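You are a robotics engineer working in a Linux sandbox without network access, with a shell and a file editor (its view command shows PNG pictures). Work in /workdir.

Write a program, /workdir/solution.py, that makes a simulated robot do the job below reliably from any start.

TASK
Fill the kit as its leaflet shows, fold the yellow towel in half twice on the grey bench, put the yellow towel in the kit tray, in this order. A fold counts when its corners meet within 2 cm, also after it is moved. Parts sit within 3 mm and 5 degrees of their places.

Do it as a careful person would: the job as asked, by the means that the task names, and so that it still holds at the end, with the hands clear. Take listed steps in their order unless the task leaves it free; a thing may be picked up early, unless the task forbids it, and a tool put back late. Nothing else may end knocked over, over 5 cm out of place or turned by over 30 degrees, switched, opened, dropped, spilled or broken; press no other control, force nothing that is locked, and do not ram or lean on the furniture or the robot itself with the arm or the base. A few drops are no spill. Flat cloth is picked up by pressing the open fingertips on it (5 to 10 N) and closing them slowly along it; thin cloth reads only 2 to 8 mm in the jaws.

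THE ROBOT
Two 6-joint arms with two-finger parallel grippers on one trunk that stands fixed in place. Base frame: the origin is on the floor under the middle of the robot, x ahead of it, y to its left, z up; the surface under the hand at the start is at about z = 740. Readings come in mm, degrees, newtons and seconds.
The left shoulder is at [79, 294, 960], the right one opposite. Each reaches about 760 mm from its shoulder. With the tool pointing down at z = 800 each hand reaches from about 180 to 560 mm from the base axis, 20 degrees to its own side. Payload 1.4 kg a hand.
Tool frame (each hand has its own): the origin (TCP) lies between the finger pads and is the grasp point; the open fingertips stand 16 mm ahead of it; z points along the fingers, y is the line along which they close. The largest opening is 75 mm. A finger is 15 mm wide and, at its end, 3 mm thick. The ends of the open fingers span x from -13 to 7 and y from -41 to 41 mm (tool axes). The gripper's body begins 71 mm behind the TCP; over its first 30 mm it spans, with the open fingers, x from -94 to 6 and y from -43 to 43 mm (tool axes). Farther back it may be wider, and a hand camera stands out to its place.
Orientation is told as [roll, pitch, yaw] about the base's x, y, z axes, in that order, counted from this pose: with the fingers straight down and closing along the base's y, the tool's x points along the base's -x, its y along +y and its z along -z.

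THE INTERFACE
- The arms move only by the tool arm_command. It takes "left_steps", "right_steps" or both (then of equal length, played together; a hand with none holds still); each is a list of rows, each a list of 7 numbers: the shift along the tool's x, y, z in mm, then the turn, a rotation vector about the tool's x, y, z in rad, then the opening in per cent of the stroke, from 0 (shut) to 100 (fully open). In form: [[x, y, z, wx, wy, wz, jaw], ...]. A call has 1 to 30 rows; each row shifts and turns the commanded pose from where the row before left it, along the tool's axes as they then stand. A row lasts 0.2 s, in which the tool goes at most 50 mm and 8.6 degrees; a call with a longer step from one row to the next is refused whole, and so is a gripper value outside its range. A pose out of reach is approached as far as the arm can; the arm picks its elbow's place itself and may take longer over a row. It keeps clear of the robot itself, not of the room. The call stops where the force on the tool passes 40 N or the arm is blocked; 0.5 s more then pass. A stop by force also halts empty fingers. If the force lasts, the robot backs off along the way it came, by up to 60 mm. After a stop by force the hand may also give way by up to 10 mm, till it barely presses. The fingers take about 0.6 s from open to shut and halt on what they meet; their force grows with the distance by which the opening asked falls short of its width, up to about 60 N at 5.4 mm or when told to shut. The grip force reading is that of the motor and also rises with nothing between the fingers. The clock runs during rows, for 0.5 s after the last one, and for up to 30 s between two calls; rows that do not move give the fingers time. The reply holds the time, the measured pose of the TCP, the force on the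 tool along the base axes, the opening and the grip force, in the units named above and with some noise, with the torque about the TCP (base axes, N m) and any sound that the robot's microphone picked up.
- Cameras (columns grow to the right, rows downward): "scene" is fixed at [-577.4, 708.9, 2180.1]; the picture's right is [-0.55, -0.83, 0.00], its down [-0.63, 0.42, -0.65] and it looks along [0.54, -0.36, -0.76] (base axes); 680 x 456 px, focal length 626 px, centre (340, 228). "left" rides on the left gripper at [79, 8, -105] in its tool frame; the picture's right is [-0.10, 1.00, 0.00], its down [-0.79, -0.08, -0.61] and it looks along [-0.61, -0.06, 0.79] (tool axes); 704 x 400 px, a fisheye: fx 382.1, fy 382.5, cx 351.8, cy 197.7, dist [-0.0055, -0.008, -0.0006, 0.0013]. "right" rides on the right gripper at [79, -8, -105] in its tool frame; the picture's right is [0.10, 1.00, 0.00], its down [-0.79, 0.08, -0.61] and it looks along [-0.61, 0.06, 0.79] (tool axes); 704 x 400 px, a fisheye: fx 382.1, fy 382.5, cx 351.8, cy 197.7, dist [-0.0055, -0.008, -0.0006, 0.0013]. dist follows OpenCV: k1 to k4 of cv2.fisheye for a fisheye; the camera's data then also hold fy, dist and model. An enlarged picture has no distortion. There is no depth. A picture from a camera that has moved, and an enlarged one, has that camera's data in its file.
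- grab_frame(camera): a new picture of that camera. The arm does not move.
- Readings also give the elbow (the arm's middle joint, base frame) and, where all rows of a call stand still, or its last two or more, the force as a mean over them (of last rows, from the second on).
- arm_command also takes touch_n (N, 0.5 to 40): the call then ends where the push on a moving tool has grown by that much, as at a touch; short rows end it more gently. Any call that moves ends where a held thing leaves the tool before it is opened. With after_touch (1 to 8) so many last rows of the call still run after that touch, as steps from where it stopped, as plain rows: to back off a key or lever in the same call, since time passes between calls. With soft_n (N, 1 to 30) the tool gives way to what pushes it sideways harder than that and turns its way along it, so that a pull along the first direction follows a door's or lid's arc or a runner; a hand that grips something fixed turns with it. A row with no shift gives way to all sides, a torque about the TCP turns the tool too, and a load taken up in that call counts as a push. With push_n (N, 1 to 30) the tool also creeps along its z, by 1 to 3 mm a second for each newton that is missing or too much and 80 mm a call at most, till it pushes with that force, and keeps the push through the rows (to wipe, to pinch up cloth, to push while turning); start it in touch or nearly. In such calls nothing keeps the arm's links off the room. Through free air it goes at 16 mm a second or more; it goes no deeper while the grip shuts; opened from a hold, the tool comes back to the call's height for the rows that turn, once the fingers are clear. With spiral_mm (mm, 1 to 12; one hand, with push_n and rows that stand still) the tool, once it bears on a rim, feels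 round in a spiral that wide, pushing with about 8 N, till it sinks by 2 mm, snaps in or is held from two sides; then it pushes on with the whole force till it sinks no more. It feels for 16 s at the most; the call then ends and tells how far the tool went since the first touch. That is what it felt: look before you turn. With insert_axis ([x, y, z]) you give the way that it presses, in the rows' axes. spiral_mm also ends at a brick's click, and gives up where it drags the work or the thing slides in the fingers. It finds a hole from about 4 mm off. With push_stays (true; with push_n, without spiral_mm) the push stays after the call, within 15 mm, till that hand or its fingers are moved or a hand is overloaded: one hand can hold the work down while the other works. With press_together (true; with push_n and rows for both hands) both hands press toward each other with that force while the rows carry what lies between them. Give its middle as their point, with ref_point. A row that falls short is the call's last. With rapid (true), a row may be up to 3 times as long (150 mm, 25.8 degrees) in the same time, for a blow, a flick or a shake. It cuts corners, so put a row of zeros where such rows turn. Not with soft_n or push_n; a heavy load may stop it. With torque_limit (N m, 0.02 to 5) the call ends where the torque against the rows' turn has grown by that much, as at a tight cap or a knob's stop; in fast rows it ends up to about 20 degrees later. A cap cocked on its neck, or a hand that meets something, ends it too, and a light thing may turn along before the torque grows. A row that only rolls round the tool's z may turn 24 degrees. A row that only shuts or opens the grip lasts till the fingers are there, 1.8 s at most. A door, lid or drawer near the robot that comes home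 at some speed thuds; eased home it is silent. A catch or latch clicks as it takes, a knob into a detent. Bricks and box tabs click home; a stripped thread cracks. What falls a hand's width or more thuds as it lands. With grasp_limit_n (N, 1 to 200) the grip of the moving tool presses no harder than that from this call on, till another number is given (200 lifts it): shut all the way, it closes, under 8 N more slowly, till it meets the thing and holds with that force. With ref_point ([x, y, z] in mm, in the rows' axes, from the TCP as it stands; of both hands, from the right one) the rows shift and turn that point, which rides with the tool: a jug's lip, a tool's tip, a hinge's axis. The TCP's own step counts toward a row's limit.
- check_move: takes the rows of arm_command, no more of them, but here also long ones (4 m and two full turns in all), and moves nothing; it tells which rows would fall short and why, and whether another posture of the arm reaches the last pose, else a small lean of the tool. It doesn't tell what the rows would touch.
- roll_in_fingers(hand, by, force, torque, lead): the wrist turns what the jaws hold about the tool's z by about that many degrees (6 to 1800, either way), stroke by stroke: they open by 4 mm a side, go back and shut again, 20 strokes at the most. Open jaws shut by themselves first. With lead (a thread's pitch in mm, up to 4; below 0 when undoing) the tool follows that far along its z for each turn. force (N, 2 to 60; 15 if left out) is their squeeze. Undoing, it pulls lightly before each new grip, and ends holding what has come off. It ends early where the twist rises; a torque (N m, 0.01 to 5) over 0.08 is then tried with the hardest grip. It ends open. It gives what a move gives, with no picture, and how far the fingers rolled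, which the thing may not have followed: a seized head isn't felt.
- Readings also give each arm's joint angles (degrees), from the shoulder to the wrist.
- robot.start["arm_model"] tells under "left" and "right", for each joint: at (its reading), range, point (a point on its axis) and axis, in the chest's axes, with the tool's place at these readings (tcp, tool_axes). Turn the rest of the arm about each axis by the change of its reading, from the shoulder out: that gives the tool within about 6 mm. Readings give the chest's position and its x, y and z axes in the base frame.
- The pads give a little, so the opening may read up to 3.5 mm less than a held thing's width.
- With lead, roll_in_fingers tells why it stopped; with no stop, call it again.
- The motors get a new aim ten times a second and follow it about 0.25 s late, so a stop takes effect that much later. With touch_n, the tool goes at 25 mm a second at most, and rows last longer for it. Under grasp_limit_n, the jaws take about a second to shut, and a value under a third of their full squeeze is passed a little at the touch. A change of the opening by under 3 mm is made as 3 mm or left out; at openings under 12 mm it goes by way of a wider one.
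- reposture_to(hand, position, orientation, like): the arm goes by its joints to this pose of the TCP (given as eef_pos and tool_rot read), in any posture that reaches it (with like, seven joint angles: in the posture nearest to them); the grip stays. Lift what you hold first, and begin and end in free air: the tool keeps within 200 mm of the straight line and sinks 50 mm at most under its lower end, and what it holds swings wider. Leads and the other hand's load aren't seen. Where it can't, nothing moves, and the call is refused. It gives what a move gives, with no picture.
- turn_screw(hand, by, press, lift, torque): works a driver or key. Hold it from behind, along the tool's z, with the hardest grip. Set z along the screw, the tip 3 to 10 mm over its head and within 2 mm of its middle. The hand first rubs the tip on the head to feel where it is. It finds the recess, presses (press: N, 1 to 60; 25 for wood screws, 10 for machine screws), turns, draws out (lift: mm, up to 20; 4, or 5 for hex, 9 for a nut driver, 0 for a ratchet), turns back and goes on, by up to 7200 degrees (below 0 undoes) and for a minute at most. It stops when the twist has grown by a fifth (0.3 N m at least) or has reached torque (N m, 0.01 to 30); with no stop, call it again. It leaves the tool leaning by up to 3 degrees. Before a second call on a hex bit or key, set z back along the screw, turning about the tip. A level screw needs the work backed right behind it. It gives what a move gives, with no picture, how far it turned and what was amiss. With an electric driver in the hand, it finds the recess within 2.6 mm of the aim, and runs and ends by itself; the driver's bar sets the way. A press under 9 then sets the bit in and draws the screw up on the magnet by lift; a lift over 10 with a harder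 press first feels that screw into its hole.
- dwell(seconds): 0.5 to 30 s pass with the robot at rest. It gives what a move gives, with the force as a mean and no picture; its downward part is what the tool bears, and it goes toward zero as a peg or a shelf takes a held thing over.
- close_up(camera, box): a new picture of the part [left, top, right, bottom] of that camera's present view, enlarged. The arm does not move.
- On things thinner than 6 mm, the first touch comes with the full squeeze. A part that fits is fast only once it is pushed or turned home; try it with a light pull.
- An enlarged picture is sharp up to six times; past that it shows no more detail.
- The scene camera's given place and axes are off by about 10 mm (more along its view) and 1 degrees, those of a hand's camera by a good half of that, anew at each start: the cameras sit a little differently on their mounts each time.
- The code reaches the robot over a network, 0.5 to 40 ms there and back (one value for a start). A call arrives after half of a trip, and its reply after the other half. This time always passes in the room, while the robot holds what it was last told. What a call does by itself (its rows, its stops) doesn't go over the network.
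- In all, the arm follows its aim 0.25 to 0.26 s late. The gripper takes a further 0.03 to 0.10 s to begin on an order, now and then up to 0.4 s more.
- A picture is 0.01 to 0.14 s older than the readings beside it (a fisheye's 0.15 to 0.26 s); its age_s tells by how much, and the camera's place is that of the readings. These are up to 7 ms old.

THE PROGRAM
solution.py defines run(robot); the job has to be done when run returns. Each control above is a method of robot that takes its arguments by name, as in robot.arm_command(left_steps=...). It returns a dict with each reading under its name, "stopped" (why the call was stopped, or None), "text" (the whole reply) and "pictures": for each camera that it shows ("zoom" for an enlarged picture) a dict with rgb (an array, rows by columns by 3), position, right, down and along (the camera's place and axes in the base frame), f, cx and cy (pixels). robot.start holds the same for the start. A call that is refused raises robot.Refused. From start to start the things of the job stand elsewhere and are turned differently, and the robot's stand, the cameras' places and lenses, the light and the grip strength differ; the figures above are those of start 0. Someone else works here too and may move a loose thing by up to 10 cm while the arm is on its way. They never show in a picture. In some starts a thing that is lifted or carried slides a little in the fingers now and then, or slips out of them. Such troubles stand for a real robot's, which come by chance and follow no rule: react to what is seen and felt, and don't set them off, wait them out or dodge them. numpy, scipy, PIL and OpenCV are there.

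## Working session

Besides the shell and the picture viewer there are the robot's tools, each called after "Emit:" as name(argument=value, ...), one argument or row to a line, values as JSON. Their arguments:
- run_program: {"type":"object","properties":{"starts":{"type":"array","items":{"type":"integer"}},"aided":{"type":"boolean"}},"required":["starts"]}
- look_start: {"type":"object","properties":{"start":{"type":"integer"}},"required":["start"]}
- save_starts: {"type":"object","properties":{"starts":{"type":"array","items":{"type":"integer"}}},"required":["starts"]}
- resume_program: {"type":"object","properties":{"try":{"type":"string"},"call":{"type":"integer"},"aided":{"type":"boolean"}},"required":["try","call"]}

Start 0 reads:
clock: 0.0
left_eef_pos: [347.0, 187.1, 957.4]
left_tool_rot: [-0.2, 0.1, 0.0]
left_ft_force: [1.0, -0.9, -0.4]
left_wrist_torque: [-0.01, -0.06, -0.03]
left_width: 75.0
left_grip_force: 0.0
left_joint angles: [18.7, 17.2, 0.0, 89.9, 72.9, 89.8, 18.7]
left_elbow: [152.9, 269.0, 1212.0]
right_eef_pos: [332.7, -516.8, 956.5]
right_tool_rot: [-1.0, 0.0, -0.2]
right_ft_force: [1.1, -0.4, 0.1]
right_wrist_torque: [-0.02, 0.01, 0.02]
right_width: 75.0
right_grip_force: 0.1
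right_joint angles: [-34.0, 24.5, 0.0, 80.0, 74.9, 90.8, -33.9]
right_elbow: [167.1, -371.9, 1200.0]
chest position: [-0.1, 0.0, 960.0]
chest axes: [[1.0, 0.0, 0.0], [0.0, 1.0, 0.0], [0.0, 0.0, 1.0]]
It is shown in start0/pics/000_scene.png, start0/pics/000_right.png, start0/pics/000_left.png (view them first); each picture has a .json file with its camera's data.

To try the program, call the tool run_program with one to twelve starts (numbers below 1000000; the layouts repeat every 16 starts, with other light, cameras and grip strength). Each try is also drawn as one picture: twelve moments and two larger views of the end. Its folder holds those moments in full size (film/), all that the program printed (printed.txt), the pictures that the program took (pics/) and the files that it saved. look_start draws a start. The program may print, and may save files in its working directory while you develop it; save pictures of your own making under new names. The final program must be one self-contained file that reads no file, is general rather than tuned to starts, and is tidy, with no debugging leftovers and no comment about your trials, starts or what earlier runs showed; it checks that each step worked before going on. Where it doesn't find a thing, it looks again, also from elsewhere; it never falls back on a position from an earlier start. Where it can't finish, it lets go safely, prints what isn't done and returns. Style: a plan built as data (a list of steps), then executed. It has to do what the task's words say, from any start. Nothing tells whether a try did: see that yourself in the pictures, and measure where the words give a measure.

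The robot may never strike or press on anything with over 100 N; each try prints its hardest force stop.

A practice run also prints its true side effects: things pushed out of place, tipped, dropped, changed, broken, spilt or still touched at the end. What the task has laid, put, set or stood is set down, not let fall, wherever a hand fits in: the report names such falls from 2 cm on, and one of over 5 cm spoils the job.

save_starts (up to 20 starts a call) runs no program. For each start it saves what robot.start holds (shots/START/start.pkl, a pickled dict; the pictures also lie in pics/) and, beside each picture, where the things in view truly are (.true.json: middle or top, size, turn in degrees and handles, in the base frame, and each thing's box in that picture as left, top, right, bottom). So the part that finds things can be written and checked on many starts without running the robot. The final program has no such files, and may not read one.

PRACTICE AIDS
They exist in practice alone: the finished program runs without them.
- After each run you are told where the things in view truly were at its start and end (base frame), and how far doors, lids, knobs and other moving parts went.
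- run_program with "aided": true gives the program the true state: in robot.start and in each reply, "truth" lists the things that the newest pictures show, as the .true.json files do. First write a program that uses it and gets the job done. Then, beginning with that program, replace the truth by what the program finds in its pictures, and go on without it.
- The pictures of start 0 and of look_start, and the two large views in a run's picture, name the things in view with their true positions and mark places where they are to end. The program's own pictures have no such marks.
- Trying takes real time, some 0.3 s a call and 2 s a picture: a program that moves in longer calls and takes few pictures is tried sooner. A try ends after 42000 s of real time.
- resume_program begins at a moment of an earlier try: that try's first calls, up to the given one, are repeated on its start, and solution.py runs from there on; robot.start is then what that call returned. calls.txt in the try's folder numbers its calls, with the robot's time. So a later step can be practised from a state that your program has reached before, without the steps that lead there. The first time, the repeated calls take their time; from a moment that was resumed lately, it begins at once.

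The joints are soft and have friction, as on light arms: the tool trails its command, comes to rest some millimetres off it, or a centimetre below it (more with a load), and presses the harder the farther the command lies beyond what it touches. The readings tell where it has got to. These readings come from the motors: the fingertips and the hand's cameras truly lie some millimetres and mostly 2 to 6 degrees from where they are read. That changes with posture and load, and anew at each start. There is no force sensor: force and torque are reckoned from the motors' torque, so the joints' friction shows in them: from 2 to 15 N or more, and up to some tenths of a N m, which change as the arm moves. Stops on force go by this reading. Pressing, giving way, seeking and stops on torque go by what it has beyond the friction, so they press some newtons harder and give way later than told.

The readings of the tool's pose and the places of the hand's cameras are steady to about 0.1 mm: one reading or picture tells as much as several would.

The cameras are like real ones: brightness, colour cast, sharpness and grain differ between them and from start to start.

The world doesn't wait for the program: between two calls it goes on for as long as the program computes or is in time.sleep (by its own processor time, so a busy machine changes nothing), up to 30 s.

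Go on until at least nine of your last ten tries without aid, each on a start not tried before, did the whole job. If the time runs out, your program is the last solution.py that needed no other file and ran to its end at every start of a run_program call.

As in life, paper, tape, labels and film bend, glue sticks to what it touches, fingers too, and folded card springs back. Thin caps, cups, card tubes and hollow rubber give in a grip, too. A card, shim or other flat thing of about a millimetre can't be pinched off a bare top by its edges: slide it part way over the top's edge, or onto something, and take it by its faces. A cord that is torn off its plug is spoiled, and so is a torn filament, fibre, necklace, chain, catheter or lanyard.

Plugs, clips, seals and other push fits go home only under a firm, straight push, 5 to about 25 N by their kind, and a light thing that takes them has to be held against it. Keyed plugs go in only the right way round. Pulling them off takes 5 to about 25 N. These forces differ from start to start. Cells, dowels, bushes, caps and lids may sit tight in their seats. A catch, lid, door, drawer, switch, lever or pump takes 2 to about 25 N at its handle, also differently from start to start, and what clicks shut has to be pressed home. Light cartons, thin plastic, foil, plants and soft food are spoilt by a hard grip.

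```bash
cd /workdir; ls -laR . | head -50; cat start0/pics/*.json; nproc; free -g; python3 -c "import cv2, scipy, numpy; print(cv2.__version__, scipy.__version__, numpy.__version__)"; python3 --version; pip list 2>/dev/null
```

```text
.:
total 16
drwxr-xr-x  4 agent agent 4096 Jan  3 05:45 .
drwxr-xr-x 22 root  root  4096 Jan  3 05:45 ..
drwxr-xr-x  2 agent agent 4096 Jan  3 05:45 pics
drwxr-xr-x  3 agent agent 4096 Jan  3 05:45 start0

./pics:
total 8
drwxr-xr-x 2 agent agent 4096 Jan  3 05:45 .
drwxr-xr-x 4 agent agent 4096 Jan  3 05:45 ..

./start0:
total 12
drwxr-xr-x 3 agent agent 4096 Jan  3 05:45 .
drwxr-xr-x 4 agent agent 4096 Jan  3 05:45 ..
drwxr-xr-x 2 agent agent 4096 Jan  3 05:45 pics

./start0/pics:
total 1292
drwxr-xr-x 2 agent agent   4096 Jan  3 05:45 .
drwxr-xr-x 3 agent agent   4096 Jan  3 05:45 ..
-rw-r--r-- 1 agent agent    274 Jan  1  1970 000_left.json
-rw-r--r-- 1 agent agent 420597 Jan  1  1970 000_left.png
-rw-r--r-- 1 agent agent    274 Jan  1  1970 000_right.json
-rw-r--r-- 1 agent agent 340860 Jan  1  1970 000_right.png
-rw-r--r-- 1 agent agent    197 Jan  1  1970 000_scene.json
-rw-r--r-- 1 agent agent 536156 Jan  1  1970 000_scene.png
{"position": [267.2, 195.6, 1063.2], "right": [0.0982, 0.9952, -0.0052], "down": [0.7875, -0.0745, 0.6118], "along": [0.6084, -0.0642, -0.791], "f": 382.1, "cx": 351.8, "cy": 197.7, "fy": 382.5, "dist": [-0.0055, -0.008, -0.0006, 0.0013], "model": "fisheye", "age_s": 0.182}{"position": [254.5, -521.5, 1061.6], "right": [-0.094, 0.9954, -0.0185], "down": [0.7873, 0.0857, 0.6106], "along": [0.6094, 0.0428, -0.7918], "f": 382.1, "cx": 351.8, "cy": 197.7, "fy": 382.5, "dist": [-0.0055, -0.008, -0.0006, 0.0013], "model": "fisheye", "age_s": 0.207}{"position": [-577.4, 708.9, 2180.1], "right": [-0.5529, -0.8332, 0.0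], "down": [-0.6303, 0.4183, -0.654], "along": [0.5449, -0.3616, -0.7565], "f": 626.4, "cx": 340.0, "cy": 228.0, "age_s": 0.075}2
               total        used        free      shared  buff/cache   available
Mem:               3           0           3           0           0           3
Swap:              0           0           0
4.12.0 1.16.1 2.3.5
Python 3.13.15
```

View /workdir/start0/pics/000_scene.png

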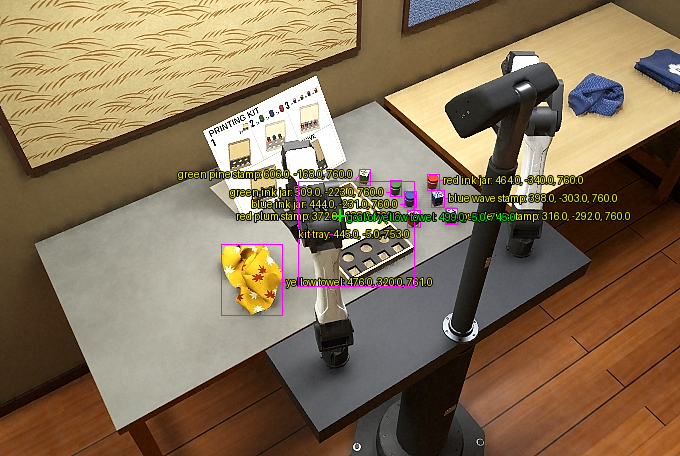

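View /workdir/start0/pics/000_left.png

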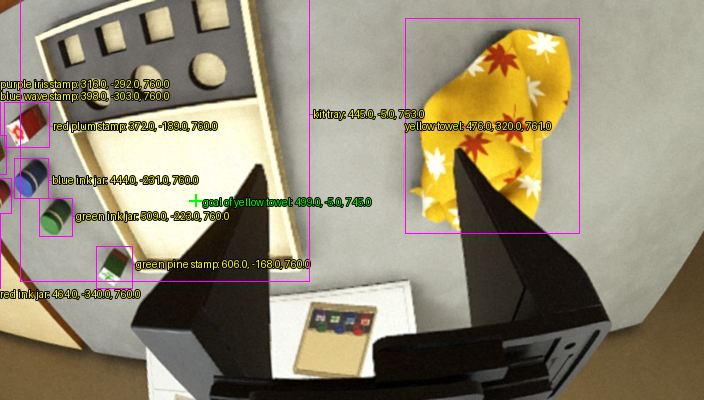

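View /workdir/start0/pics/000_right.png

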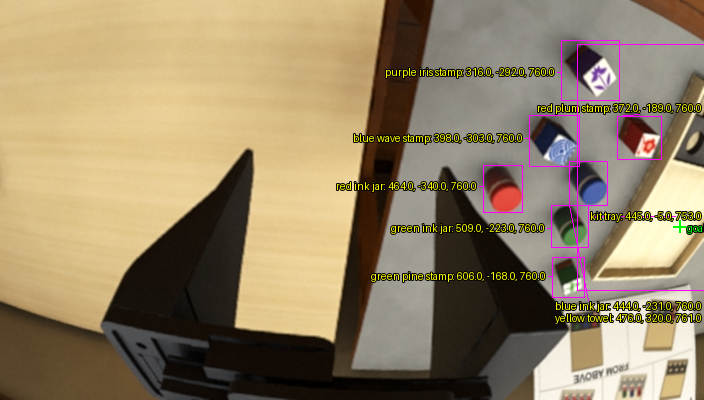

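Emit:
save_starts(
  starts=[0,1,2,3,4,5,6,7,8,9,10,11,12,13,14,15],
)

```text
shots/0: start.pkl, pics/000_scene.true.json, pics/000_right.true.json, pics/000_left.true.json
shots/1: start.pkl, pics/000_scene.true.json, pics/000_right.true.json, pics/000_left.true.json
shots/2: start.pkl, pics/000_scene.true.json, pics/000_right.true.json, pics/000_left.true.json
shots/3: start.pkl, pics/000_scene.true.json, pics/000_right.true.json, pics/000_left.true.json
shots/4: start.pkl, pics/000_scene.true.json, pics/000_right.true.json, pics/000_left.true.json
shots/5: start.pkl, pics/000_scene.true.json, pics/000_right.true.json, pics/000_left.true.json
shots/6: start.pkl, pics/000_scene.true.json, pics/000_right.true.json, pics/000_left.true.json
shots/7: start.pkl, pics/000_scene.true.json, pics/000_right.true.json, pics/000_left.true.json
shots/8: start.pkl, pics/000_scene.true.json, pics/000_right.true.json, pics/000_left.true.json
shots/9: start.pkl, pics/000_scene.true.json, pics/000_right.true.json, pics/000_left.true.json
shots/10: start.pkl, pics/000_scene.true.json, pics/000_right.true.json, pics/000_left.true.json
shots/11: start.pkl, pics/000_scene.true.json, pics/000_right.true.json, pics/000_left.true.json
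shots/12: start.pkl, pics/000_scene.true.json, pics/000_right.true.json, pics/000_left.true.json
shots/13: start.pkl, pics/000_scene.true.json, pics/000_right.true.json, pics/000_left.true.json
shots/14: start.pkl, pics/000_scene.true.json, pics/000_right.true.json, pics/000_left.true.json
shots/15: start.pkl, pics/000_scene.true.json, pics/000_right.true.json, pics/000_left.true.json
```

Emit:
look_start(
  start=1,
)

```text
clock: 0.0
left_eef_pos: [299.9, 146.1, 988.9]
left_tool_rot: [0.4, 0.2, -0.2]
left_ft_force: [0.2, 0.4, 0.1]
left_wrist_torque: [0.0, -0.04, 0.0]
left_width: 75.0
left_grip_force: 0.1
left_joint angles: [28.6, 11.4, 0.0, 89.9, 79.0, 90.3, 28.4]
left_elbow: [124.0, 265.0, 1219.0]
right_eef_pos: [262.5, -468.7, 956.1]
right_tool_rot: [-0.7, 0.1, -0.2]
right_ft_force: [0.9, 0.3, 0.4]
right_wrist_torque: [-0.04, 0.03, 0.0]
right_width: 75.0
right_grip_force: 0.1
right_joint angles: [-34.1, 5.8, 0.0, 103.9, 70.0, 90.6, -33.9]
right_elbow: [99.1, -326.0, 1223.1]
chest position: [0.0, -0.0, 960.2]
chest axes: [[1.0, 0.0, 0.0], [0.0, 1.0, 0.0], [0.0, 0.0, 1.0]]
pictures: runs/002_start1/pics/000_scene.png, runs/002_start1/pics/000_right.png, runs/002_start1/pics/000_left.png
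```

```bash
cd /workdir; ls shots/0 shots/0/pics; cat shots/0/pics/000_scene.true.json; echo; cat shots/1/pics/000_scene.true.json; echo; python3 -c "
import pickle
d=pickle.load(open('shots/0/start.pkl','rb'))
for k,v in d.items():
    if k=='pictures':
        for c,p in v.items(): print(c,{a:(b if a!='rgb' else b.shape) for a,b in p.items()})
    else: print(k,repr(v))
"
```

```text
shots/0:
pics
start.pkl

shots/0/pics:
000_left.json
000_left.png
000_left.true.json
000_right.json
000_right.png
000_right.true.json
000_scene.json
000_scene.png
000_scene.true.json
{"time_s": 0.0, "things": [{"name": "red plum stamp", "centre": [372.0, -189.0, 760.0], "size": [28.0, 28.0, 40.0], "yaw": 6.0, "tilt": 0, "foot_top_z": [740.0, 780.0], "box": [407, 210, 420, 227]}, {"name": "blue wave stamp", "centre": [398.0, -303.0, 760.0], "size": [28.0, 28.0, 40.0], "yaw": 167.0, "tilt": 0, "foot_top_z": [740.0, 780.0], "box": [431, 190, 444, 207]}, {"name": "green pine stamp", "centre": [606.0, -168.0, 760.0], "size": [28.0, 28.0, 40.0], "yaw": 37.0, "tilt": 0, "foot_top_z": [740.0, 780.0], "box": [359, 169, 370, 185]}, {"name": "purple iris stamp", "centre": [316.0, -292.0, 760.0], "size": [28.0, 28.0, 40.0], "yaw": 147.0, "tilt": 0, "foot_top_z": [740.0, 780.0], "box": [445, 208, 457, 224]}, {"name": "red ink jar", "centre": [464.0, -340.0, 760.0], "size": [34.0, 34.0, 40.0], "yaw": 137.0, "tilt": 0, "foot_top_z": [740.0, 780.0], "box": [427, 174, 439, 190]}, {"name": "blue ink jar", "centre": [444.0, -231.0, 760.0], "size": [34.0, 34.0, 40.0], "yaw": 59.0, "tilt": 0, "foot_top_z": [740.0, 780.0], "box": [404, 191, 416, 207]}, {"name": "green ink jar", "centre": [509.0, -223.0, 760.0], "size": [34.0, 34.0, 40.0], "yaw": 87.0, "tilt": 0, "foot_top_z": [740.0, 780.0], "box": [390, 180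, 401, 196]}, {"name": "yellow towel", "centre": [476.0, 320.0, 761.0], "corners": [[346.0, 317.0, 757.0], [512.0, 238.0, 748.0], [574.0, 352.0, 741.0], [347.0, 387.0, 744.0]], "top_z": 803.0, "own_corners": [[503.0, 335.0, 741.0], [512.0, 238.0, 748.0], [498.0, 262.0, 789.0], [377.0, 364.0, 741.0]], "lies_open": 0.28, "box": [221, 244, 282, 315]}, {"name": "grey bench", "top": [585.0, 180.0, 740.0], "size": [1240.0, 680.0], "yaw": 90.0}, {"name": "kit tray", "top": [499.0, -5.0, 745.0], "size": [216.0, 212.0], "yaw": 90.0}, {"name": "kit tray", "centre": [445.0, -5.0, 753.0], "size": [228.0, 332.0, 26.0], "yaw": -90.0, "tilt": 0, "foot_top_z": [740.0, 766.0], "box": [298, 181, 414, 286]}]}
{"time_s": 0.0, "things": [{"name": "red plum stamp", "centre": [551.0, -199.0, 760.0], "size": [28.0, 28.0, 40.0], "yaw": -67.0, "tilt": 0, "foot_top_z": [740.0, 780.0]}, {"name": "blue wave stamp", "centre": [334.0, -167.0, 760.0], "size": [28.0, 28.0, 40.0], "yaw": 156.0, "tilt": 0, "foot_top_z": [740.0, 780.0], "box": [351, 179, 363, 196]}, {"name": "green pine stamp", "centre": [480.0, -362.0, 760.0], "size": [28.0, 28.0, 40.0], "yaw": -59.0, "tilt": 0, "foot_top_z": [740.0, 780.0], "box": [346, 122, 355, 137]}, {"name": "purple iris stamp", "centre": [310.0, -283.0, 760.0], "size": [28.0, 28.0, 40.0], "yaw": 82.0, "tilt": 0, "foot_top_z": [740.0, 780.0], "box": [376, 158, 389, 175]}, {"name": "red ink jar", "centre": [302.0, -226.0, 760.0], "size": [34.0, 34.0, 40.0], "yaw": -63.0, "tilt": 0, "foot_top_z": [740.0, 780.0], "box": [370, 171, 381, 187]}, {"name": "blue ink jar", "centre": [540.0, -277.0, 760.0], "size": [34.0, 34.0, 40.0], "yaw": -150.0, "tilt": 0, "foot_top_z": [740.0, 780.0], "box": [316, 131, 326, 146]}, {"name": "green ink jar", "centre": [447.0, -282.0, 760.0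], "size": [34.0, 34.0, 40.0], "yaw": 86.0, "tilt": 0, "foot_top_z": [740.0, 780.0], "box": [340, 141, 351, 157]}, {"name": "yellow towel", "centre": [399.0, 375.0, 759.0], "corners": [[274.0, 370.0, 754.0], [435.0, 286.0, 743.0], [492.0, 427.0, 746.0], [273.0, 464.0, 741.0]], "top_z": 793.0, "own_corners": [[425.0, 394.0, 741.0], [435.0, 286.0, 743.0], [425.0, 311.0, 793.0], [273.0, 464.0, 741.0]], "lies_open": 0.28, "box": [194, 279, 270, 362]}, {"name": "grey bench", "top": [535.0, 180.0, 740.0], "size": [1240.0, 680.0], "yaw": 90.0}, {"name": "kit tray", "top": [449.0, -5.0, 745.0], "size": [216.0, 212.0], "yaw": 90.0}, {"name": "kit tray", "centre": [395.0, -5.0, 753.0], "size": [228.0, 332.0, 26.0], "yaw": -90.0, "tilt": 0, "foot_top_z": [740.0, 766.0], "box": [244, 185, 378, 268]}]}
stopped None
text 'clock: 0.0\nleft_eef_pos: [347.0, 187.1, 957.4]\nleft_tool_rot: [-0.2, 0.1, 0.0]\nleft_ft_force: [1.0, -0.9, -0.4]\nleft_wrist_torque: [-0.01, -0.06, -0.03]\nleft_width: 75.0\nleft_grip_force: 0.0\nleft_joint angles: [18.7, 17.2, 0.0, 89.9, 72.9, 89.8, 18.7]\nleft_elbow: [152.9, 269.0, 1212.0]\nright_eef_pos: [332.7, -516.8, 956.5]\nright_tool_rot: [-1.0, 0.0, -0.2]\nright_ft_force: [1.1, -0.4, 0.1]\nright_wrist_torque: [-0.02, 0.01, 0.02]\nright_width: 75.0\nright_grip_force: 0.1\nright_joint angles: [-34.0, 24.5, 0.0, 80.0, 74.9, 90.8, -33.9]\nright_elbow: [167.1, -371.9, 1200.0]\nchest position: [-0.1, 0.0, 960.0]\nchest axes: [[1.0, 0.0, 0.0], [0.0, 1.0, 0.0], [0.0, 0.0, 1.0]]'
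clock 0.0
left_eef_pos [347.0, 187.1, 957.4]
left_tool_rot [-0.2, 0.1, 0.0]
left_ft_force [1.0, -0.9, -0.4]
left_wrist_torque [-0.01, -0.06, -0.03]
left_width 75.0
left_grip_force 0.0
left_joint angles [18.7, 17.2, 0.0, 89.9, 72.9, 89.8, 18.7]
left_elbow [152.9, 269.0, 1212.0]
right_eef_pos [332.7, -516.8, 956.5]
right_tool_rot [-1.0, 0.0, -0.2]
right_ft_force [1.1, -0.4, 0.1]
right_wrist_torque [-0.02, 0.01, 0.02]
right_width 75.0
right_grip_force 0.1
right_joint angles [-34.0, 24.5, 0.0, 80.0, 74.9, 90.8, -33.9]
right_elbow [167.1, -371.9, 1200.0]
chest position [-0.1, 0.0, 960.0]
chest axes [[1.0, 0.0, 0.0], [0.0, 1.0, 0.0], [0.0, 0.0, 1.0]]
scene {'position': array([-577.4,  708.9, 2180.1]), 'right': array([-0.5529, -0.8332,  0.    ]), 'down': array([-0.6303,  0.4183, -0.654 ]), 'along': array([ 0.5449, -0.3616, -0.7565]), 'f': 626.4, 'cx': 340.0, 'cy': 228.0, 'age_s': 0.075, 'rgb': (456, 680, 3)}
right {'position': array([ 254.5, -521.5, 1061.6]), 'right': array([-0.094 ,  0.9954, -0.0185]), 'down': array([0.7873, 0.0857, 0.6106]), 'along': array([ 0.6094,  0.0428, -0.7918]), 'f': 382.1, 'cx': 351.8, 'cy': 197.7, 'fy': 382.5, 'dist': array([-0.0055, -0.008 , -0.0006,  0.0013]), 'model': 'fisheye', 'age_s': 0.207, 'rgb': (400, 704, 3)}
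left {'position': array([ 267.2,  195.6, 1063.2]), 'right': array([ 0.0982,  0.9952, -0.0052]), 'down': array([ 0.7875, -0.0745,  0.6118]), 'along': array([ 0.6084, -0.0642, -0.791 ]), 'f': 382.1, 'cx': 351.8, 'cy': 197.7, 'fy': 382.5, 'dist': array([-0.0055, -0.008 , -0.0006,  0.0013]), 'model': 'fisheye', 'age_s': 0.182, 'rgb': (400, 704, 3)}
arm_model {'left': {'at': [18.73, 17.17, 0.0, 89.93, 72.91, 89.77, 18.71], 'range': [[-148.0, 173.0], [-88.0, 118.0], [0.0, 0.0], [2.0, 175.0], [-88.0, 88.0], [2.0, 178.0], [-118.0, 118.0]], 'point': [[60.0, 300.0, -40.9], [78.9, 293.6, 0.0], [78.9, 293.6, 0.0], [152.8, 268.5, 252.2], [391.2, 187.7, 237.5], [428.6, 175.0, 163.5], [391.2, 187.6, 128.2]], 'axis': [[0.0, 0.0, -1.0], [0.3211, 0.947, 0.0], [0.0, 0.0, 0.0], [0.3211, 0.947, 0.0], [0.3211, 0.947, 0.0], [0.947, -0.3211, -0.0003], [0.0015, 0.0037, 1.0]], 'slides': [False, False, False, False, False, False, False], 'tcp': [347.0, 187.1, -2.7], 'tool_axes': [[-1.0, 0.0004, 0.0015], [0.0004, 1.0, -0.0037], [-0.0015, -0.0037, -1.0]]}, 'right': {'at': [-34.04, 24.5, 0.0, 80.04, 74.93, 90.81, -33.86], 'range': [[-148.0, 173.0], [-88.0, 118.0], [0.0, 0.0], [2.0, 175.0], [-88.0, 88.0], [2.0, 178.0], [-118.0, 118.0]], 'point': [[60.0, -300.0, -40.9], [76.6, -311.2, 0.0], [76.6, -311.2, 0.0], [167.3, -372.5, 240.2], [376.3, -513.7, 236.8], [409.6, -536.2, 163.2], [376.8, -514.7, 127.5]], 'axis': [[0.0, 0.0, 1.0], [0.5598, 0.8286, 0.0], [0.0, 0.0, 0.0], [0.5598, 0.8286, 0.0], [0.5598, 0.8286, 0.0], [-0.8286, 0.5598, -0.0092], [-0.0004, -0.0169, -0.9999]], 'slides': [False, False, False, False, False, False, False], 'tcp': [332.8, -516.7, -3.5], 'tool_axes': [[-1.0, 0.0032, 0.0003], [0.0032, 0.9999, -0.0169], [-0.0004, -0.0169, -0.9999]]}}
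```

```bash
cd /workdir; mkdir -p dev; cat > dev/mont.py <<'E'
import pickle,cv2,numpy as np
for cam in ['scene','left','right']:
  for g in range(0,16,4):
    ims=[]
    for s in range(g,g+4):
        d=pickle.load(open(f'shots/{s}/start.pkl','rb'))
        im=np.array(d['pictures'][cam]['rgb'])[:,:,::-1].copy()
        cv2.putText(im,str(s),(5,25),0,1,(255,255,255),2)
        ims.append(im)
    cv2.imwrite(f'dev/m_{cam}_{g}.png',np.vstack([np.hstack(ims[:2]),np.hstack(ims[2:])]))
E
python3 dev/mont.py
```

```text
(no output)
```

View /workdir/dev/m_scene_0.png

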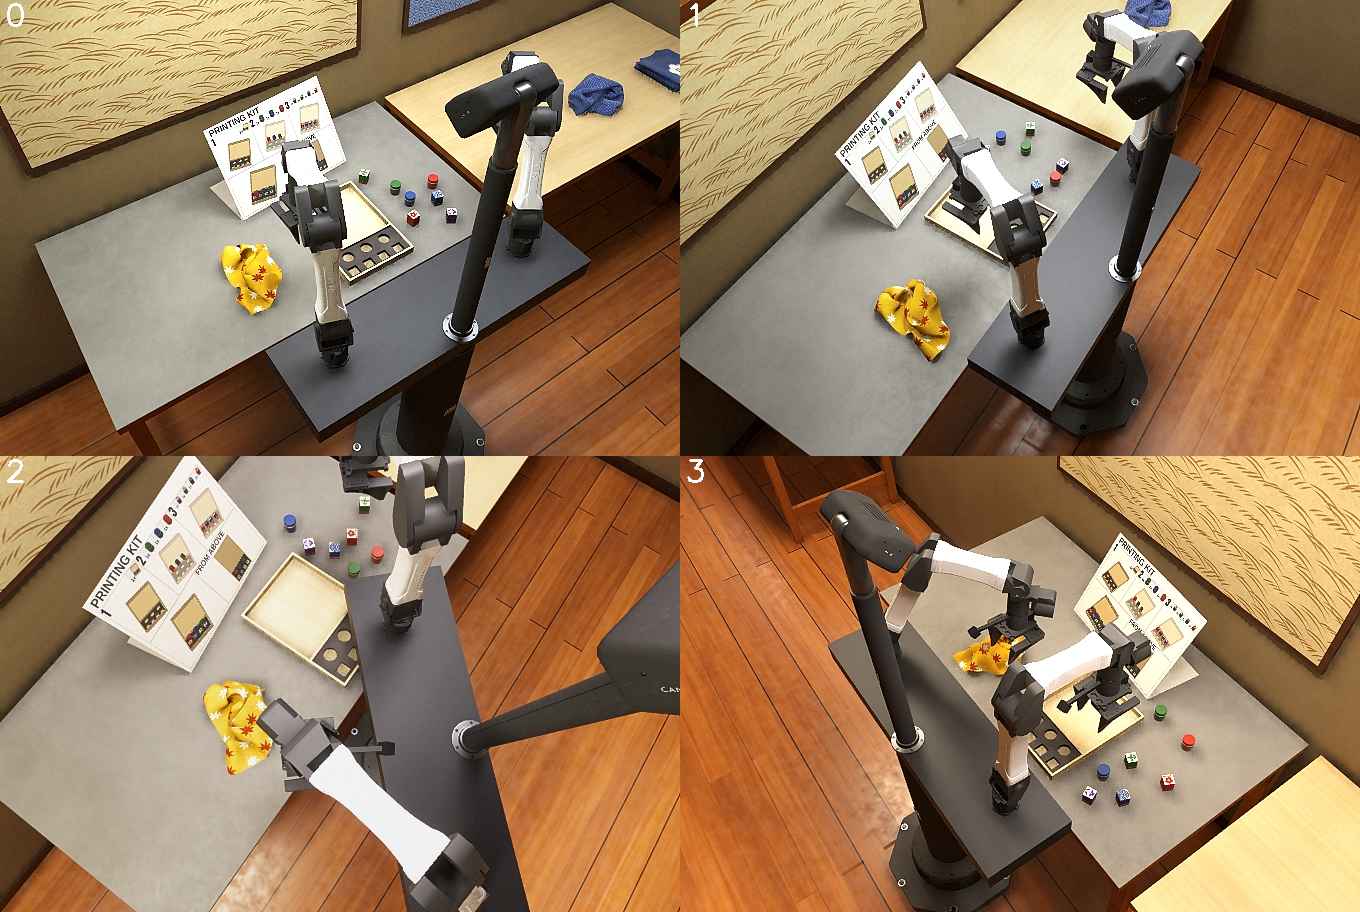

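View /workdir/dev/m_scene_4.png

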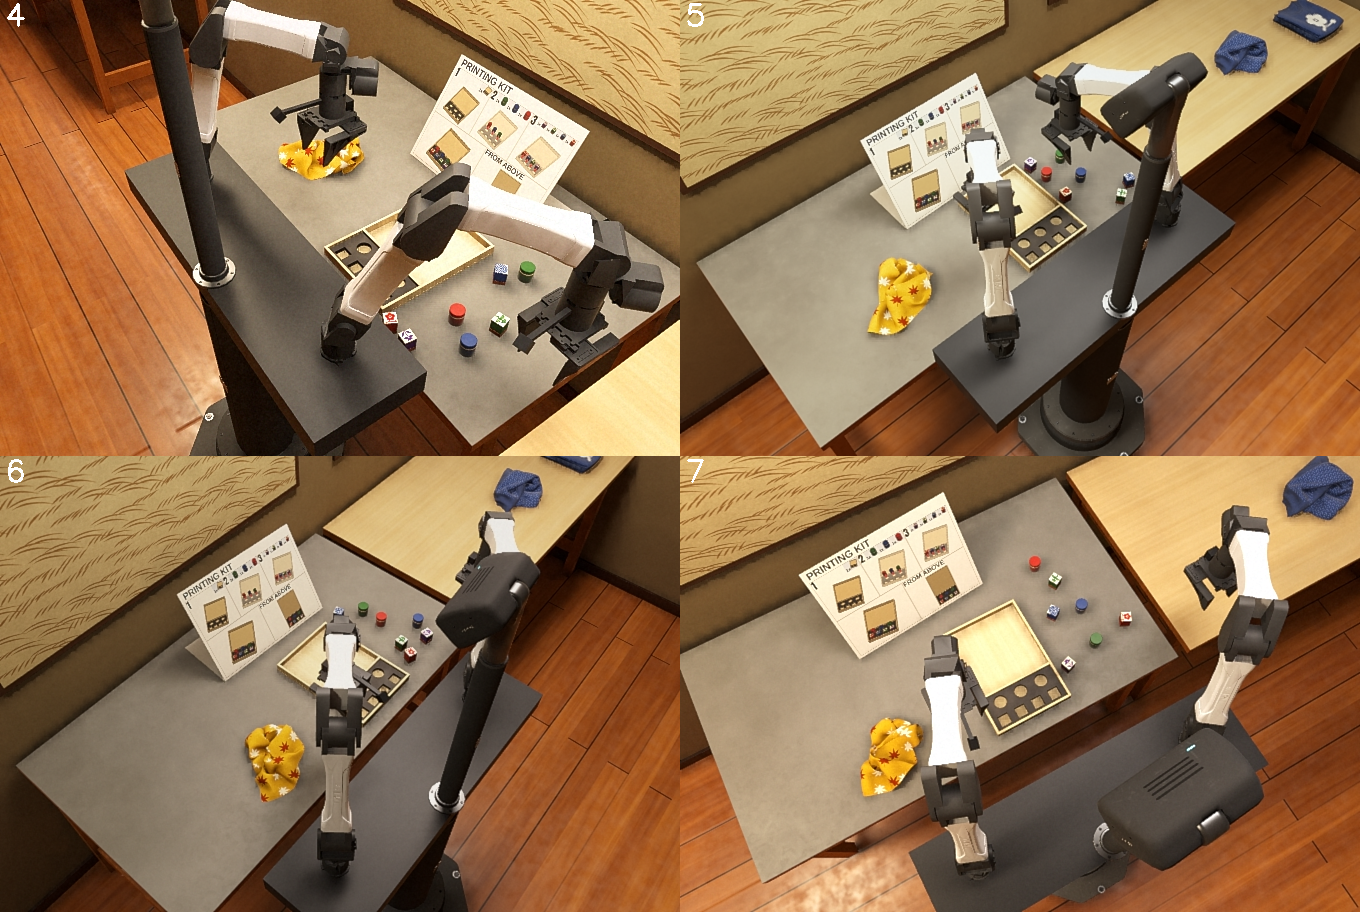

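View /workdir/dev/m_scene_8.png

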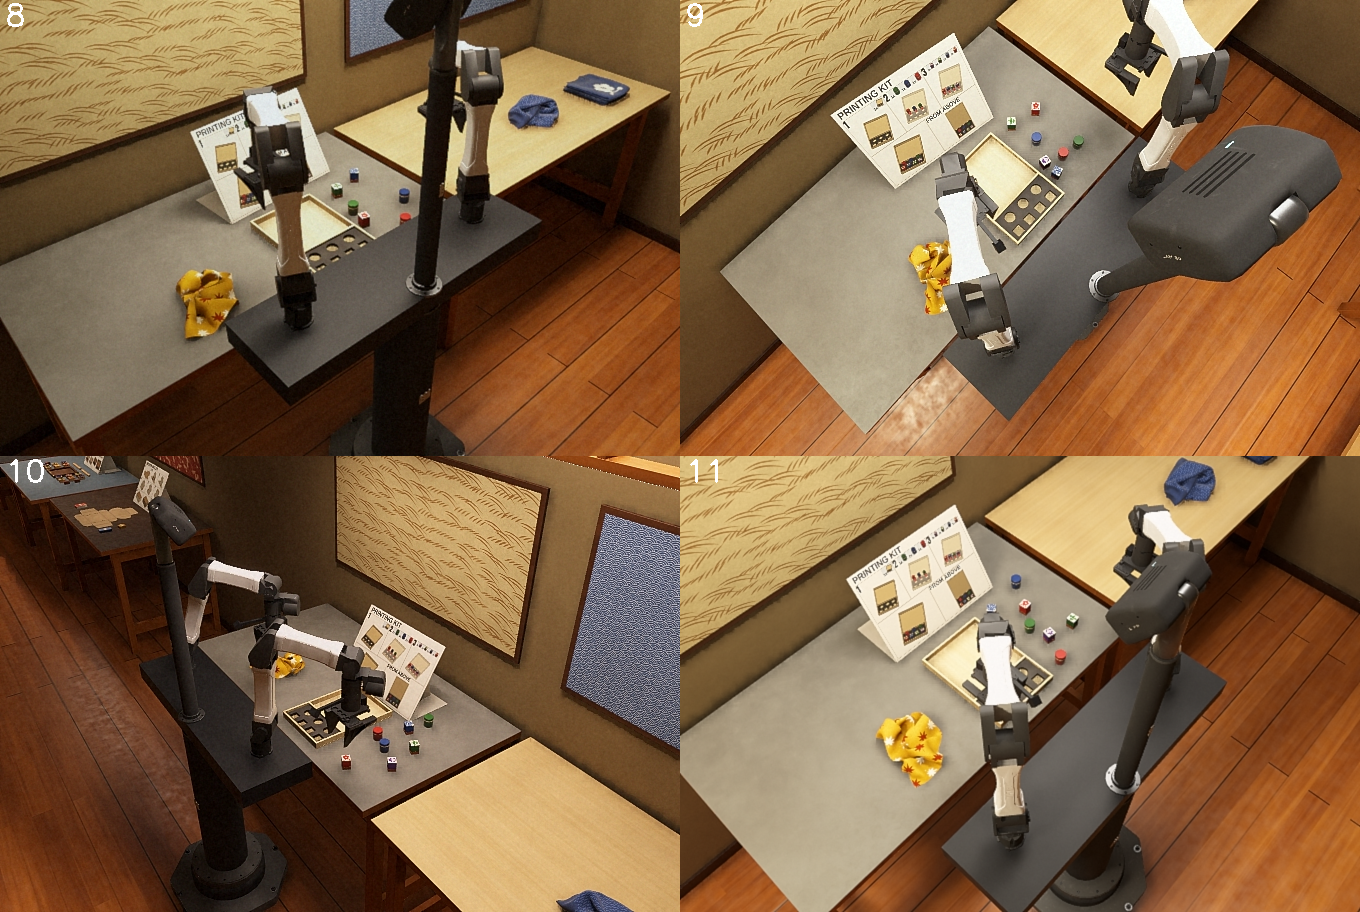

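View /workdir/dev/m_scene_12.png

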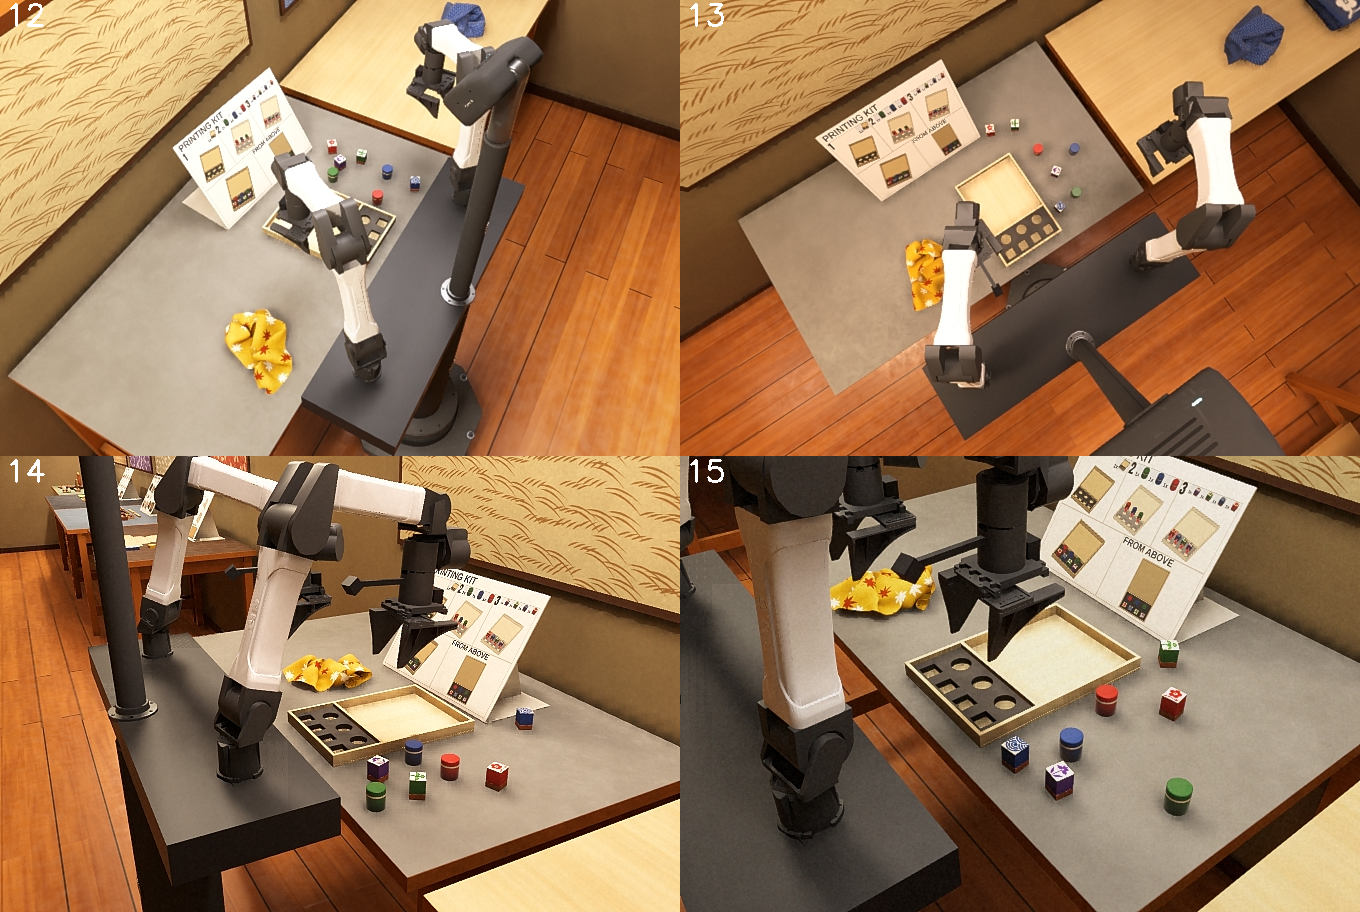

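```bash
cd /workdir; python3 -c "
import json,pickle
for s in range(16):
    T={}
    for c in ['scene','left','right']:
        for t in json.load(open(f'shots/{s}/pics/000_{c}.true.json'))['things']:
            T[t['name']+('_top' if 'top' in t else '')]=t
    d=pickle.load(open(f'shots/{s}/start.pkl','rb'))
    print(s,'L',d['left_eef_pos'],'R',d['right_eef_pos'],'cam',d['pictures']['scene']['position'],d['pictures']['scene']['f'])
    print('  bench',T['grey bench_top']['top'],T['grey bench_top']['yaw'],'tray',T['kit tray']['centre'],T['kit tray']['yaw'],T['kit tray']['size'])
    t=T['yellow towel'];print('  towel',t['centre'],t['own_corners'],t['lies_open'],t['top_z'])
    print('  ',[(k.split()[0]+k.split()[1][0],int(v['centre'][0]),int(v['centre'][1])) for k,v in T.items() if 'stamp' in k or 'jar' in k], [k for k in T if not any(w in k for w in ['stamp','jar','bench','tray','yellow'])])
"
```

```text
0 L [347.0, 187.1, 957.4] R [332.7, -516.8, 956.5] cam [-577.4  708.9 2180.1] 626.4
  bench [585.0, 180.0, 740.0] 90.0 tray [445.0, -5.0, 753.0] -90.0 [228.0, 332.0, 26.0]
  towel [476.0, 320.0, 761.0] [[503.0, 335.0, 741.0], [512.0, 238.0, 748.0], [498.0, 262.0, 789.0], [377.0, 364.0, 741.0]] 0.28 803.0
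   [('redp', 372, -189), ('bluew', 398, -303), ('greenp', 606, -168), ('purplei', 316, -292), ('redi', 464, -340), ('bluei', 444, -231), ('greeni', 509, -223)] []
1 L [299.9, 146.1, 988.9] R [262.5, -468.7, 956.1] cam [-262.2  848.  2306.6] 626.4
  bench [535.0, 180.0, 740.0] 90.0 tray [395.0, -5.0, 753.0] -90.0 [228.0, 332.0, 26.0]
  towel [399.0, 375.0, 759.0] [[425.0, 394.0, 741.0], [435.0, 286.0, 743.0], [425.0, 311.0, 793.0], [273.0, 464.0, 741.0]] 0.28 793.0
   [('redp', 551, -199), ('bluew', 334, -167), ('greenp', 480, -362), ('purplei', 310, -283), ('redi', 302, -226), ('bluei', 540, -277), ('greeni', 447, -282)] []
2 L [273.2, -7.9, 958.1] R [69.7, -570.8, 1012.9] cam [ 277.3   35.4 1782.6] 418.5
  bench [470.0, -357.0, 740.0] 45.0 tray [240.0, -389.0, 753.0] -135.0 [228.0, 332.0, 26.0]
  towel [475.0, -167.0, 760.0] [[499.0, -188.0, 742.0], [404.0, -223.0, 752.0], [433.0, -208.0, 785.0], [522.0, -24.0, 741.0]] 0.28 800.0
   [('redp', 108, -607), ('bluew', 163, -573), ('greenp', 55, -700), ('purplei', 230, -596), ('redi', 49, -541), ('bluei', 270, -676), ('greeni', 122, -505)] []
3 L [274.0, 17.7, 959.6] R [308.1, -304.3, 1023.1] cam [-294.8 -913.3 2276.3] 626.4
  bench [535.0, 30.0, 740.0] 90.0 tray [395.0, -155.0, 753.0] -90.0 [228.0, 332.0, 26.0]
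  towel [365.0, 190.0, 760.0] [[384.0, 218.0, 741.0], [400.0, 116.0, 745.0], [392.0, 127.0, 783.0], [249.0, 248.0, 741.0]] 0.27 802.0
   [('redp', 469, -462), ('bluew', 343, -427), ('greenp', 434, -355), ('purplei', 275, -371), ('redi', 602, -404), ('bluei', 350, -339), ('greeni', 608, -285)] []
4 L [260.8, 77.6, 985.4] R [274.7, -575.2, 958.6] cam [-310.8 -872.5 1834. ] 626.4
  bench [535.0, 80.0, 740.0] 90.0 tray [395.0, -105.0, 753.0] -90.0 [228.0, 332.0, 26.0]
  towel [437.0, 305.0, 761.0] [[471.0, 307.0, 741.0], [433.0, 221.0, 749.0], [431.0, 230.0, 781.0], [374.0, 445.0, 741.0]] 0.29 801.0
   [('redp', 222, -255), ('bluew', 512, -288), ('greenp', 409, -389), ('purplei', 223, -311), ('redi', 353, -318), ('bluei', 319, -389), ('greeni', 565, -317)] []
5 L [313.2, 111.0, 957.4] R [331.6, -213.0, 957.5] cam [-478.9  716.8 2228.2] 626.4
  bench [535.0, 130.0, 740.0] 90.0 tray [395.0, -55.0, 753.0] -90.0 [228.0, 332.0, 26.0]
  towel [417.0, 367.0, 758.0] [[447.0, 371.0, 741.0], [404.0, 270.0, 746.0], [405.0, 291.0, 772.0], [363.0, 505.0, 741.0]] 0.28 798.0
   [('redp', 360, -205), ('bluew', 273, -396), ('greenp', 244, -330), ('purplei', 524, -206), ('redi', 461, -218), ('bluei', 389, -298), ('greeni', 490, -306)] ['kit leaflet']
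6 L [270.2, -7.3, 957.4] R [182.0, -531.2, 990.8] cam [-261.5  719.2 2250.2] 626.4
  bench [585.0, -20.0, 740.0] 90.0 tray [445.0, -205.0, 753.0] -90.0 [228.0, 332.0, 26.0]
  towel [415.0, 136.0, 760.0] [[443.0, 154.0, 741.0], [408.0, 50.0, 752.0], [431.0, 61.0, 792.0], [341.0, 261.0, 741.0]] 0.26 798.0
   [('redp', 323, -384), ('bluew', 600, -374), ('greenp', 373, -404), ('purplei', 329, -480), ('redi', 482, -445), ('bluei', 387, -516), ('greeni', 554, -443)] []
7 L [355.7, 170.1, 957.3] R [322.6, -528.2, 957.8] cam [  20.2  193.4 2191.7] 542.7
  bench [635.0, 180.0, 740.0] 90.0 tray [495.0, -5.0, 753.0] -90.0 [228.0, 332.0, 26.0]
  towel [435.0, 380.0, 759.0] [[459.0, 392.0, 741.0], [424.0, 289.0, 741.0], [448.0, 324.0, 782.0], [360.0, 477.0, 741.0]] 0.24 796.0
   [('redp', 451, -370), ('bluew', 568, -199), ('greenp', 654, -255), ('purplei', 410, -156), ('redi', 733, -232), ('bluei', 547, -281), ('greeni', 435, -262)] []
8 L [282.7, 180.0, 1024.4] R [275.4, -449.0, 981.2] cam [-786.5  891.2 1893.2] 626.4
  bench [535.0, 180.0, 740.0] 90.0 tray [395.0, -5.0, 753.0] -90.0 [228.0, 332.0, 26.0]
  towel [368.0, 375.0, 763.0] [[394.0, 387.0, 743.0], [395.0, 290.0, 752.0], [360.0, 301.0, 776.0], [282.0, 472.0, 741.0]] 0.25 804.0
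   [('redp', 343, -158), ('bluew', 552, -302), ('greenp', 519, -199), ('purplei', 243, -331), ('redi', 257, -247), ('bluei', 355, -340), ('greeni', 413, -175)] []
9 L [306.3, 127.4, 960.0] R [244.6, -483.7, 1000.2] cam [  60.3  208.8 1856.4] 355.9
  bench [535.0, 130.0, 740.0] 90.0 tray [395.0, -55.0, 753.0] -90.0 [228.0, 332.0, 26.0]
  towel [367.0, 284.0, 762.0] [[390.0, 289.0, 741.0], [382.0, 202.0, 741.0], [358.0, 213.0, 796.0], [301.0, 408.0, 741.0]] 0.28 803.0
   [('redp', 506, -339), ('bluew', 296, -207), ('greenp', 530, -241), ('purplei', 349, -208), ('redi', 324, -272), ('bluei', 428, -254), ('greeni', 313, -339)] []
10 L [268.2, 48.5, 983.1] R [206.0, -517.0, 987.3] cam [ -587.6 -1700.7  2109.3] 626.4
  bench [585.0, 30.0, 740.0] 90.0 tray [445.0, -155.0, 753.0] -90.0 [228.0, 332.0, 26.0]
  towel [446.0, 258.0, 761.0] [[474.0, 273.0, 741.0], [459.0, 171.0, 755.0], [434.0, 174.0, 765.0], [379.0, 389.0, 741.0]] 0.27 806.0
   [('redp', 310, -403), ('bluew', 598, -376), ('greenp', 544, -471), ('purplei', 427, -497), ('redi', 487, -341), ('bluei', 467, -406), ('greeni', 683, -385)] []
11 L [253.4, 101.8, 1010.7] R [247.9, -482.9, 956.7] cam [-307.1  672.  2321.2] 626.4
  bench [635.0, 130.0, 740.0] 90.0 tray [495.0, -55.0, 753.0] -90.0 [228.0, 332.0, 26.0]
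  towel [484.0, 264.0, 761.0] [[507.0, 295.0, 741.0], [512.0, 177.0, 745.0], [497.0, 196.0, 800.0], [373.0, 349.0, 741.0]] 0.26 802.0
   [('redp', 572, -308), ('bluew', 640, -223), ('greenp', 423, -368), ('purplei', 440, -276), ('redi', 359, -236), ('bluei', 669, -369), ('greeni', 510, -262)] []
12 L [320.4, 89.2, 958.0] R [225.0, -502.4, 980.9] cam [-210.8  904.6 2254.6] 626.4
  bench [535.0, 80.0, 740.0] 90.0 tray [395.0, -105.0, 753.0] -90.0 [228.0, 332.0, 26.0]
  towel [368.0, 324.0, 759.0] [[394.0, 341.0, 741.0], [380.0, 239.0, 746.0], [397.0, 271.0, 793.0], [275.0, 432.0, 741.0]] 0.26 796.0
   [('redp', 544, -384), ('bluew', 236, -366), ('greenp', 437, -390), ('purplei', 486, -334), ('redi', 313, -261), ('bluei', 334, -370), ('greeni', 480, -277)] []
13 L [318.7, 94.8, 957.9] R [256.8, -470.7, 1010.5] cam [ 233.    30.2 1891.3] 331.6
  bench [585.0, 130.0, 740.0] 90.0 tray [445.0, -55.0, 753.0] -90.0 [228.0, 332.0, 26.0]
  towel [428.0, 282.0, 761.0] [[457.0, 287.0, 741.0], [433.0, 188.0, 755.0], [425.0, 210.0, 794.0], [332.0, 401.0, 741.0]] 0.28 801.0
   [('redp', 718, -157), ('bluew', 350, -208), ('greenp', 687, -241), ('purplei', 463, -267), ('redi', 565, -260), ('bluei', 496, -368), ('greeni', 362, -284)] []
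14 L [266.7, 56.3, 957.8] R [354.5, -232.2, 980.2] cam [ -167.2 -1096.4  1328.8] 626.4
  bench [585.0, 130.0, 740.0] 90.0 tray [445.0, -55.0, 753.0] -90.0 [228.0, 332.0, 26.0]
  towel [472.0, 237.0, 761.0] [[501.0, 253.0, 742.0], [480.0, 156.0, 746.0], [487.0, 171.0, 790.0], [400.0, 325.0, 741.0]] 0.25 796.0
   [('redp', 508, -364), ('bluew', 716, -202), ('greenp', 366, -326), ('purplei', 332, -246), ('redi', 454, -298), ('bluei', 425, -220), ('greeni', 284, -323)] []
15 L [270.8, 40.1, 958.1] R [312.9, -239.7, 957.4] cam [ -25.8 -793.  1392.1] 626.4
  bench [635.0, 80.0, 740.0] 90.0 tray [495.0, -105.0, 753.0] -90.0 [228.0, 332.0, 26.0]
  towel [439.0, 262.0, 761.0] [[463.0, 266.0, 741.0], [458.0, 172.0, 743.0], [462.0, 208.0, 787.0], [337.0, 334.0, 741.0]] 0.27 797.0
   [('redp', 614, -334), ('bluew', 350, -277), ('greenp', 711, -236), ('purplei', 368, -354), ('redi', 537, -265), ('bluei', 427, -309), ('greeni', 475, -469)] []
```

```bash
cd /workdir; grep -o '{"name": "kit leaflet[^}]*}' shots/5/pics/*.true.json; cat > solution.py <<'E'
import numpy as np, time, os
def run(robot):
    print(os.getcwd(), os.listdir('.'), [a for a in dir(robot) if not a.startswith('_')])
    print(robot.start.keys())
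    print(robot.start.get('truth'))
    t=time.time()
    r=robot.close_up(camera='scene', box=[350,0,590,200]); print(r['text'], {k:(v if k!='rgb' else v.shape) for k,v in r['pictures']['zoom'].items()}, time.time()-t)
    t=time.time()
    r=robot.close_up(camera='scene', box=[430,95,510,175]); print(r['text'],time.time()-t)
    r=robot.close_up(camera='scene', box=[215,140,470,300]); print(r['text'],time.time()-t)
    for rows in ([[0,0,0,0,0,0,100]],[[0,0,0,0,0,0,100]],[[-30,0,0,0,0,0,100]]*2,[[0,0,0,0,0,0,100]],[[0,0,0,0,0,0,100]],[[30,0,0,0,0,0,100]]*2,[[0,0,0,0,0,0,100]]):
        t=time.time()
        r=robot.arm_command(right_steps=rows); print(rows,r['text'],r.keys(),list(r['pictures']),time.time()-t)
    t=time.time()
    r=robot.check_move(right_steps=[[-400,0,200,0,0,0,100],[-100,0,0,0,0,0,100]]); print(r,time.time()-t)
    t=time.time()
    r=robot.grab_frame(camera='right'); print(r['text'],r.keys(),time.time()-t)
    r=robot.close_up(camera='right', box=[250,100,450,250]); print(r['text'], {k:(v if k!='rgb' else v.shape) for k,v in r['pictures']['zoom'].items()}, time.time()-t)
E
```

```text
shots/5/pics/000_left.true.json:{"name": "kit leaflet", "centre": [687.0, 28.0, 873.0], "size": [420.0, 193.0, 265.0], "yaw": -88.0, "tilt": 0, "foot_top_z": [740.0, 1005.0], "box": [120, 242, 509, 484]}
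shots/5/pics/000_right.true.json:{"name": "kit leaflet", "centre": [687.0, 28.0, 873.0], "size": [420.0, 193.0, 265.0], "yaw": -88.0, "tilt": 0, "foot_top_z": [740.0, 1005.0], "box": [354, 252, 683, 521]}
shots/5/pics/000_scene.true.json:{"name": "kit leaflet", "centre": [687.0, 28.0, 873.0], "size": [420.0, 193.0, 265.0], "yaw": -88.0, "tilt": 0, "foot_top_z": [740.0, 1005.0], "box": [181, 73, 330, 229]}
```

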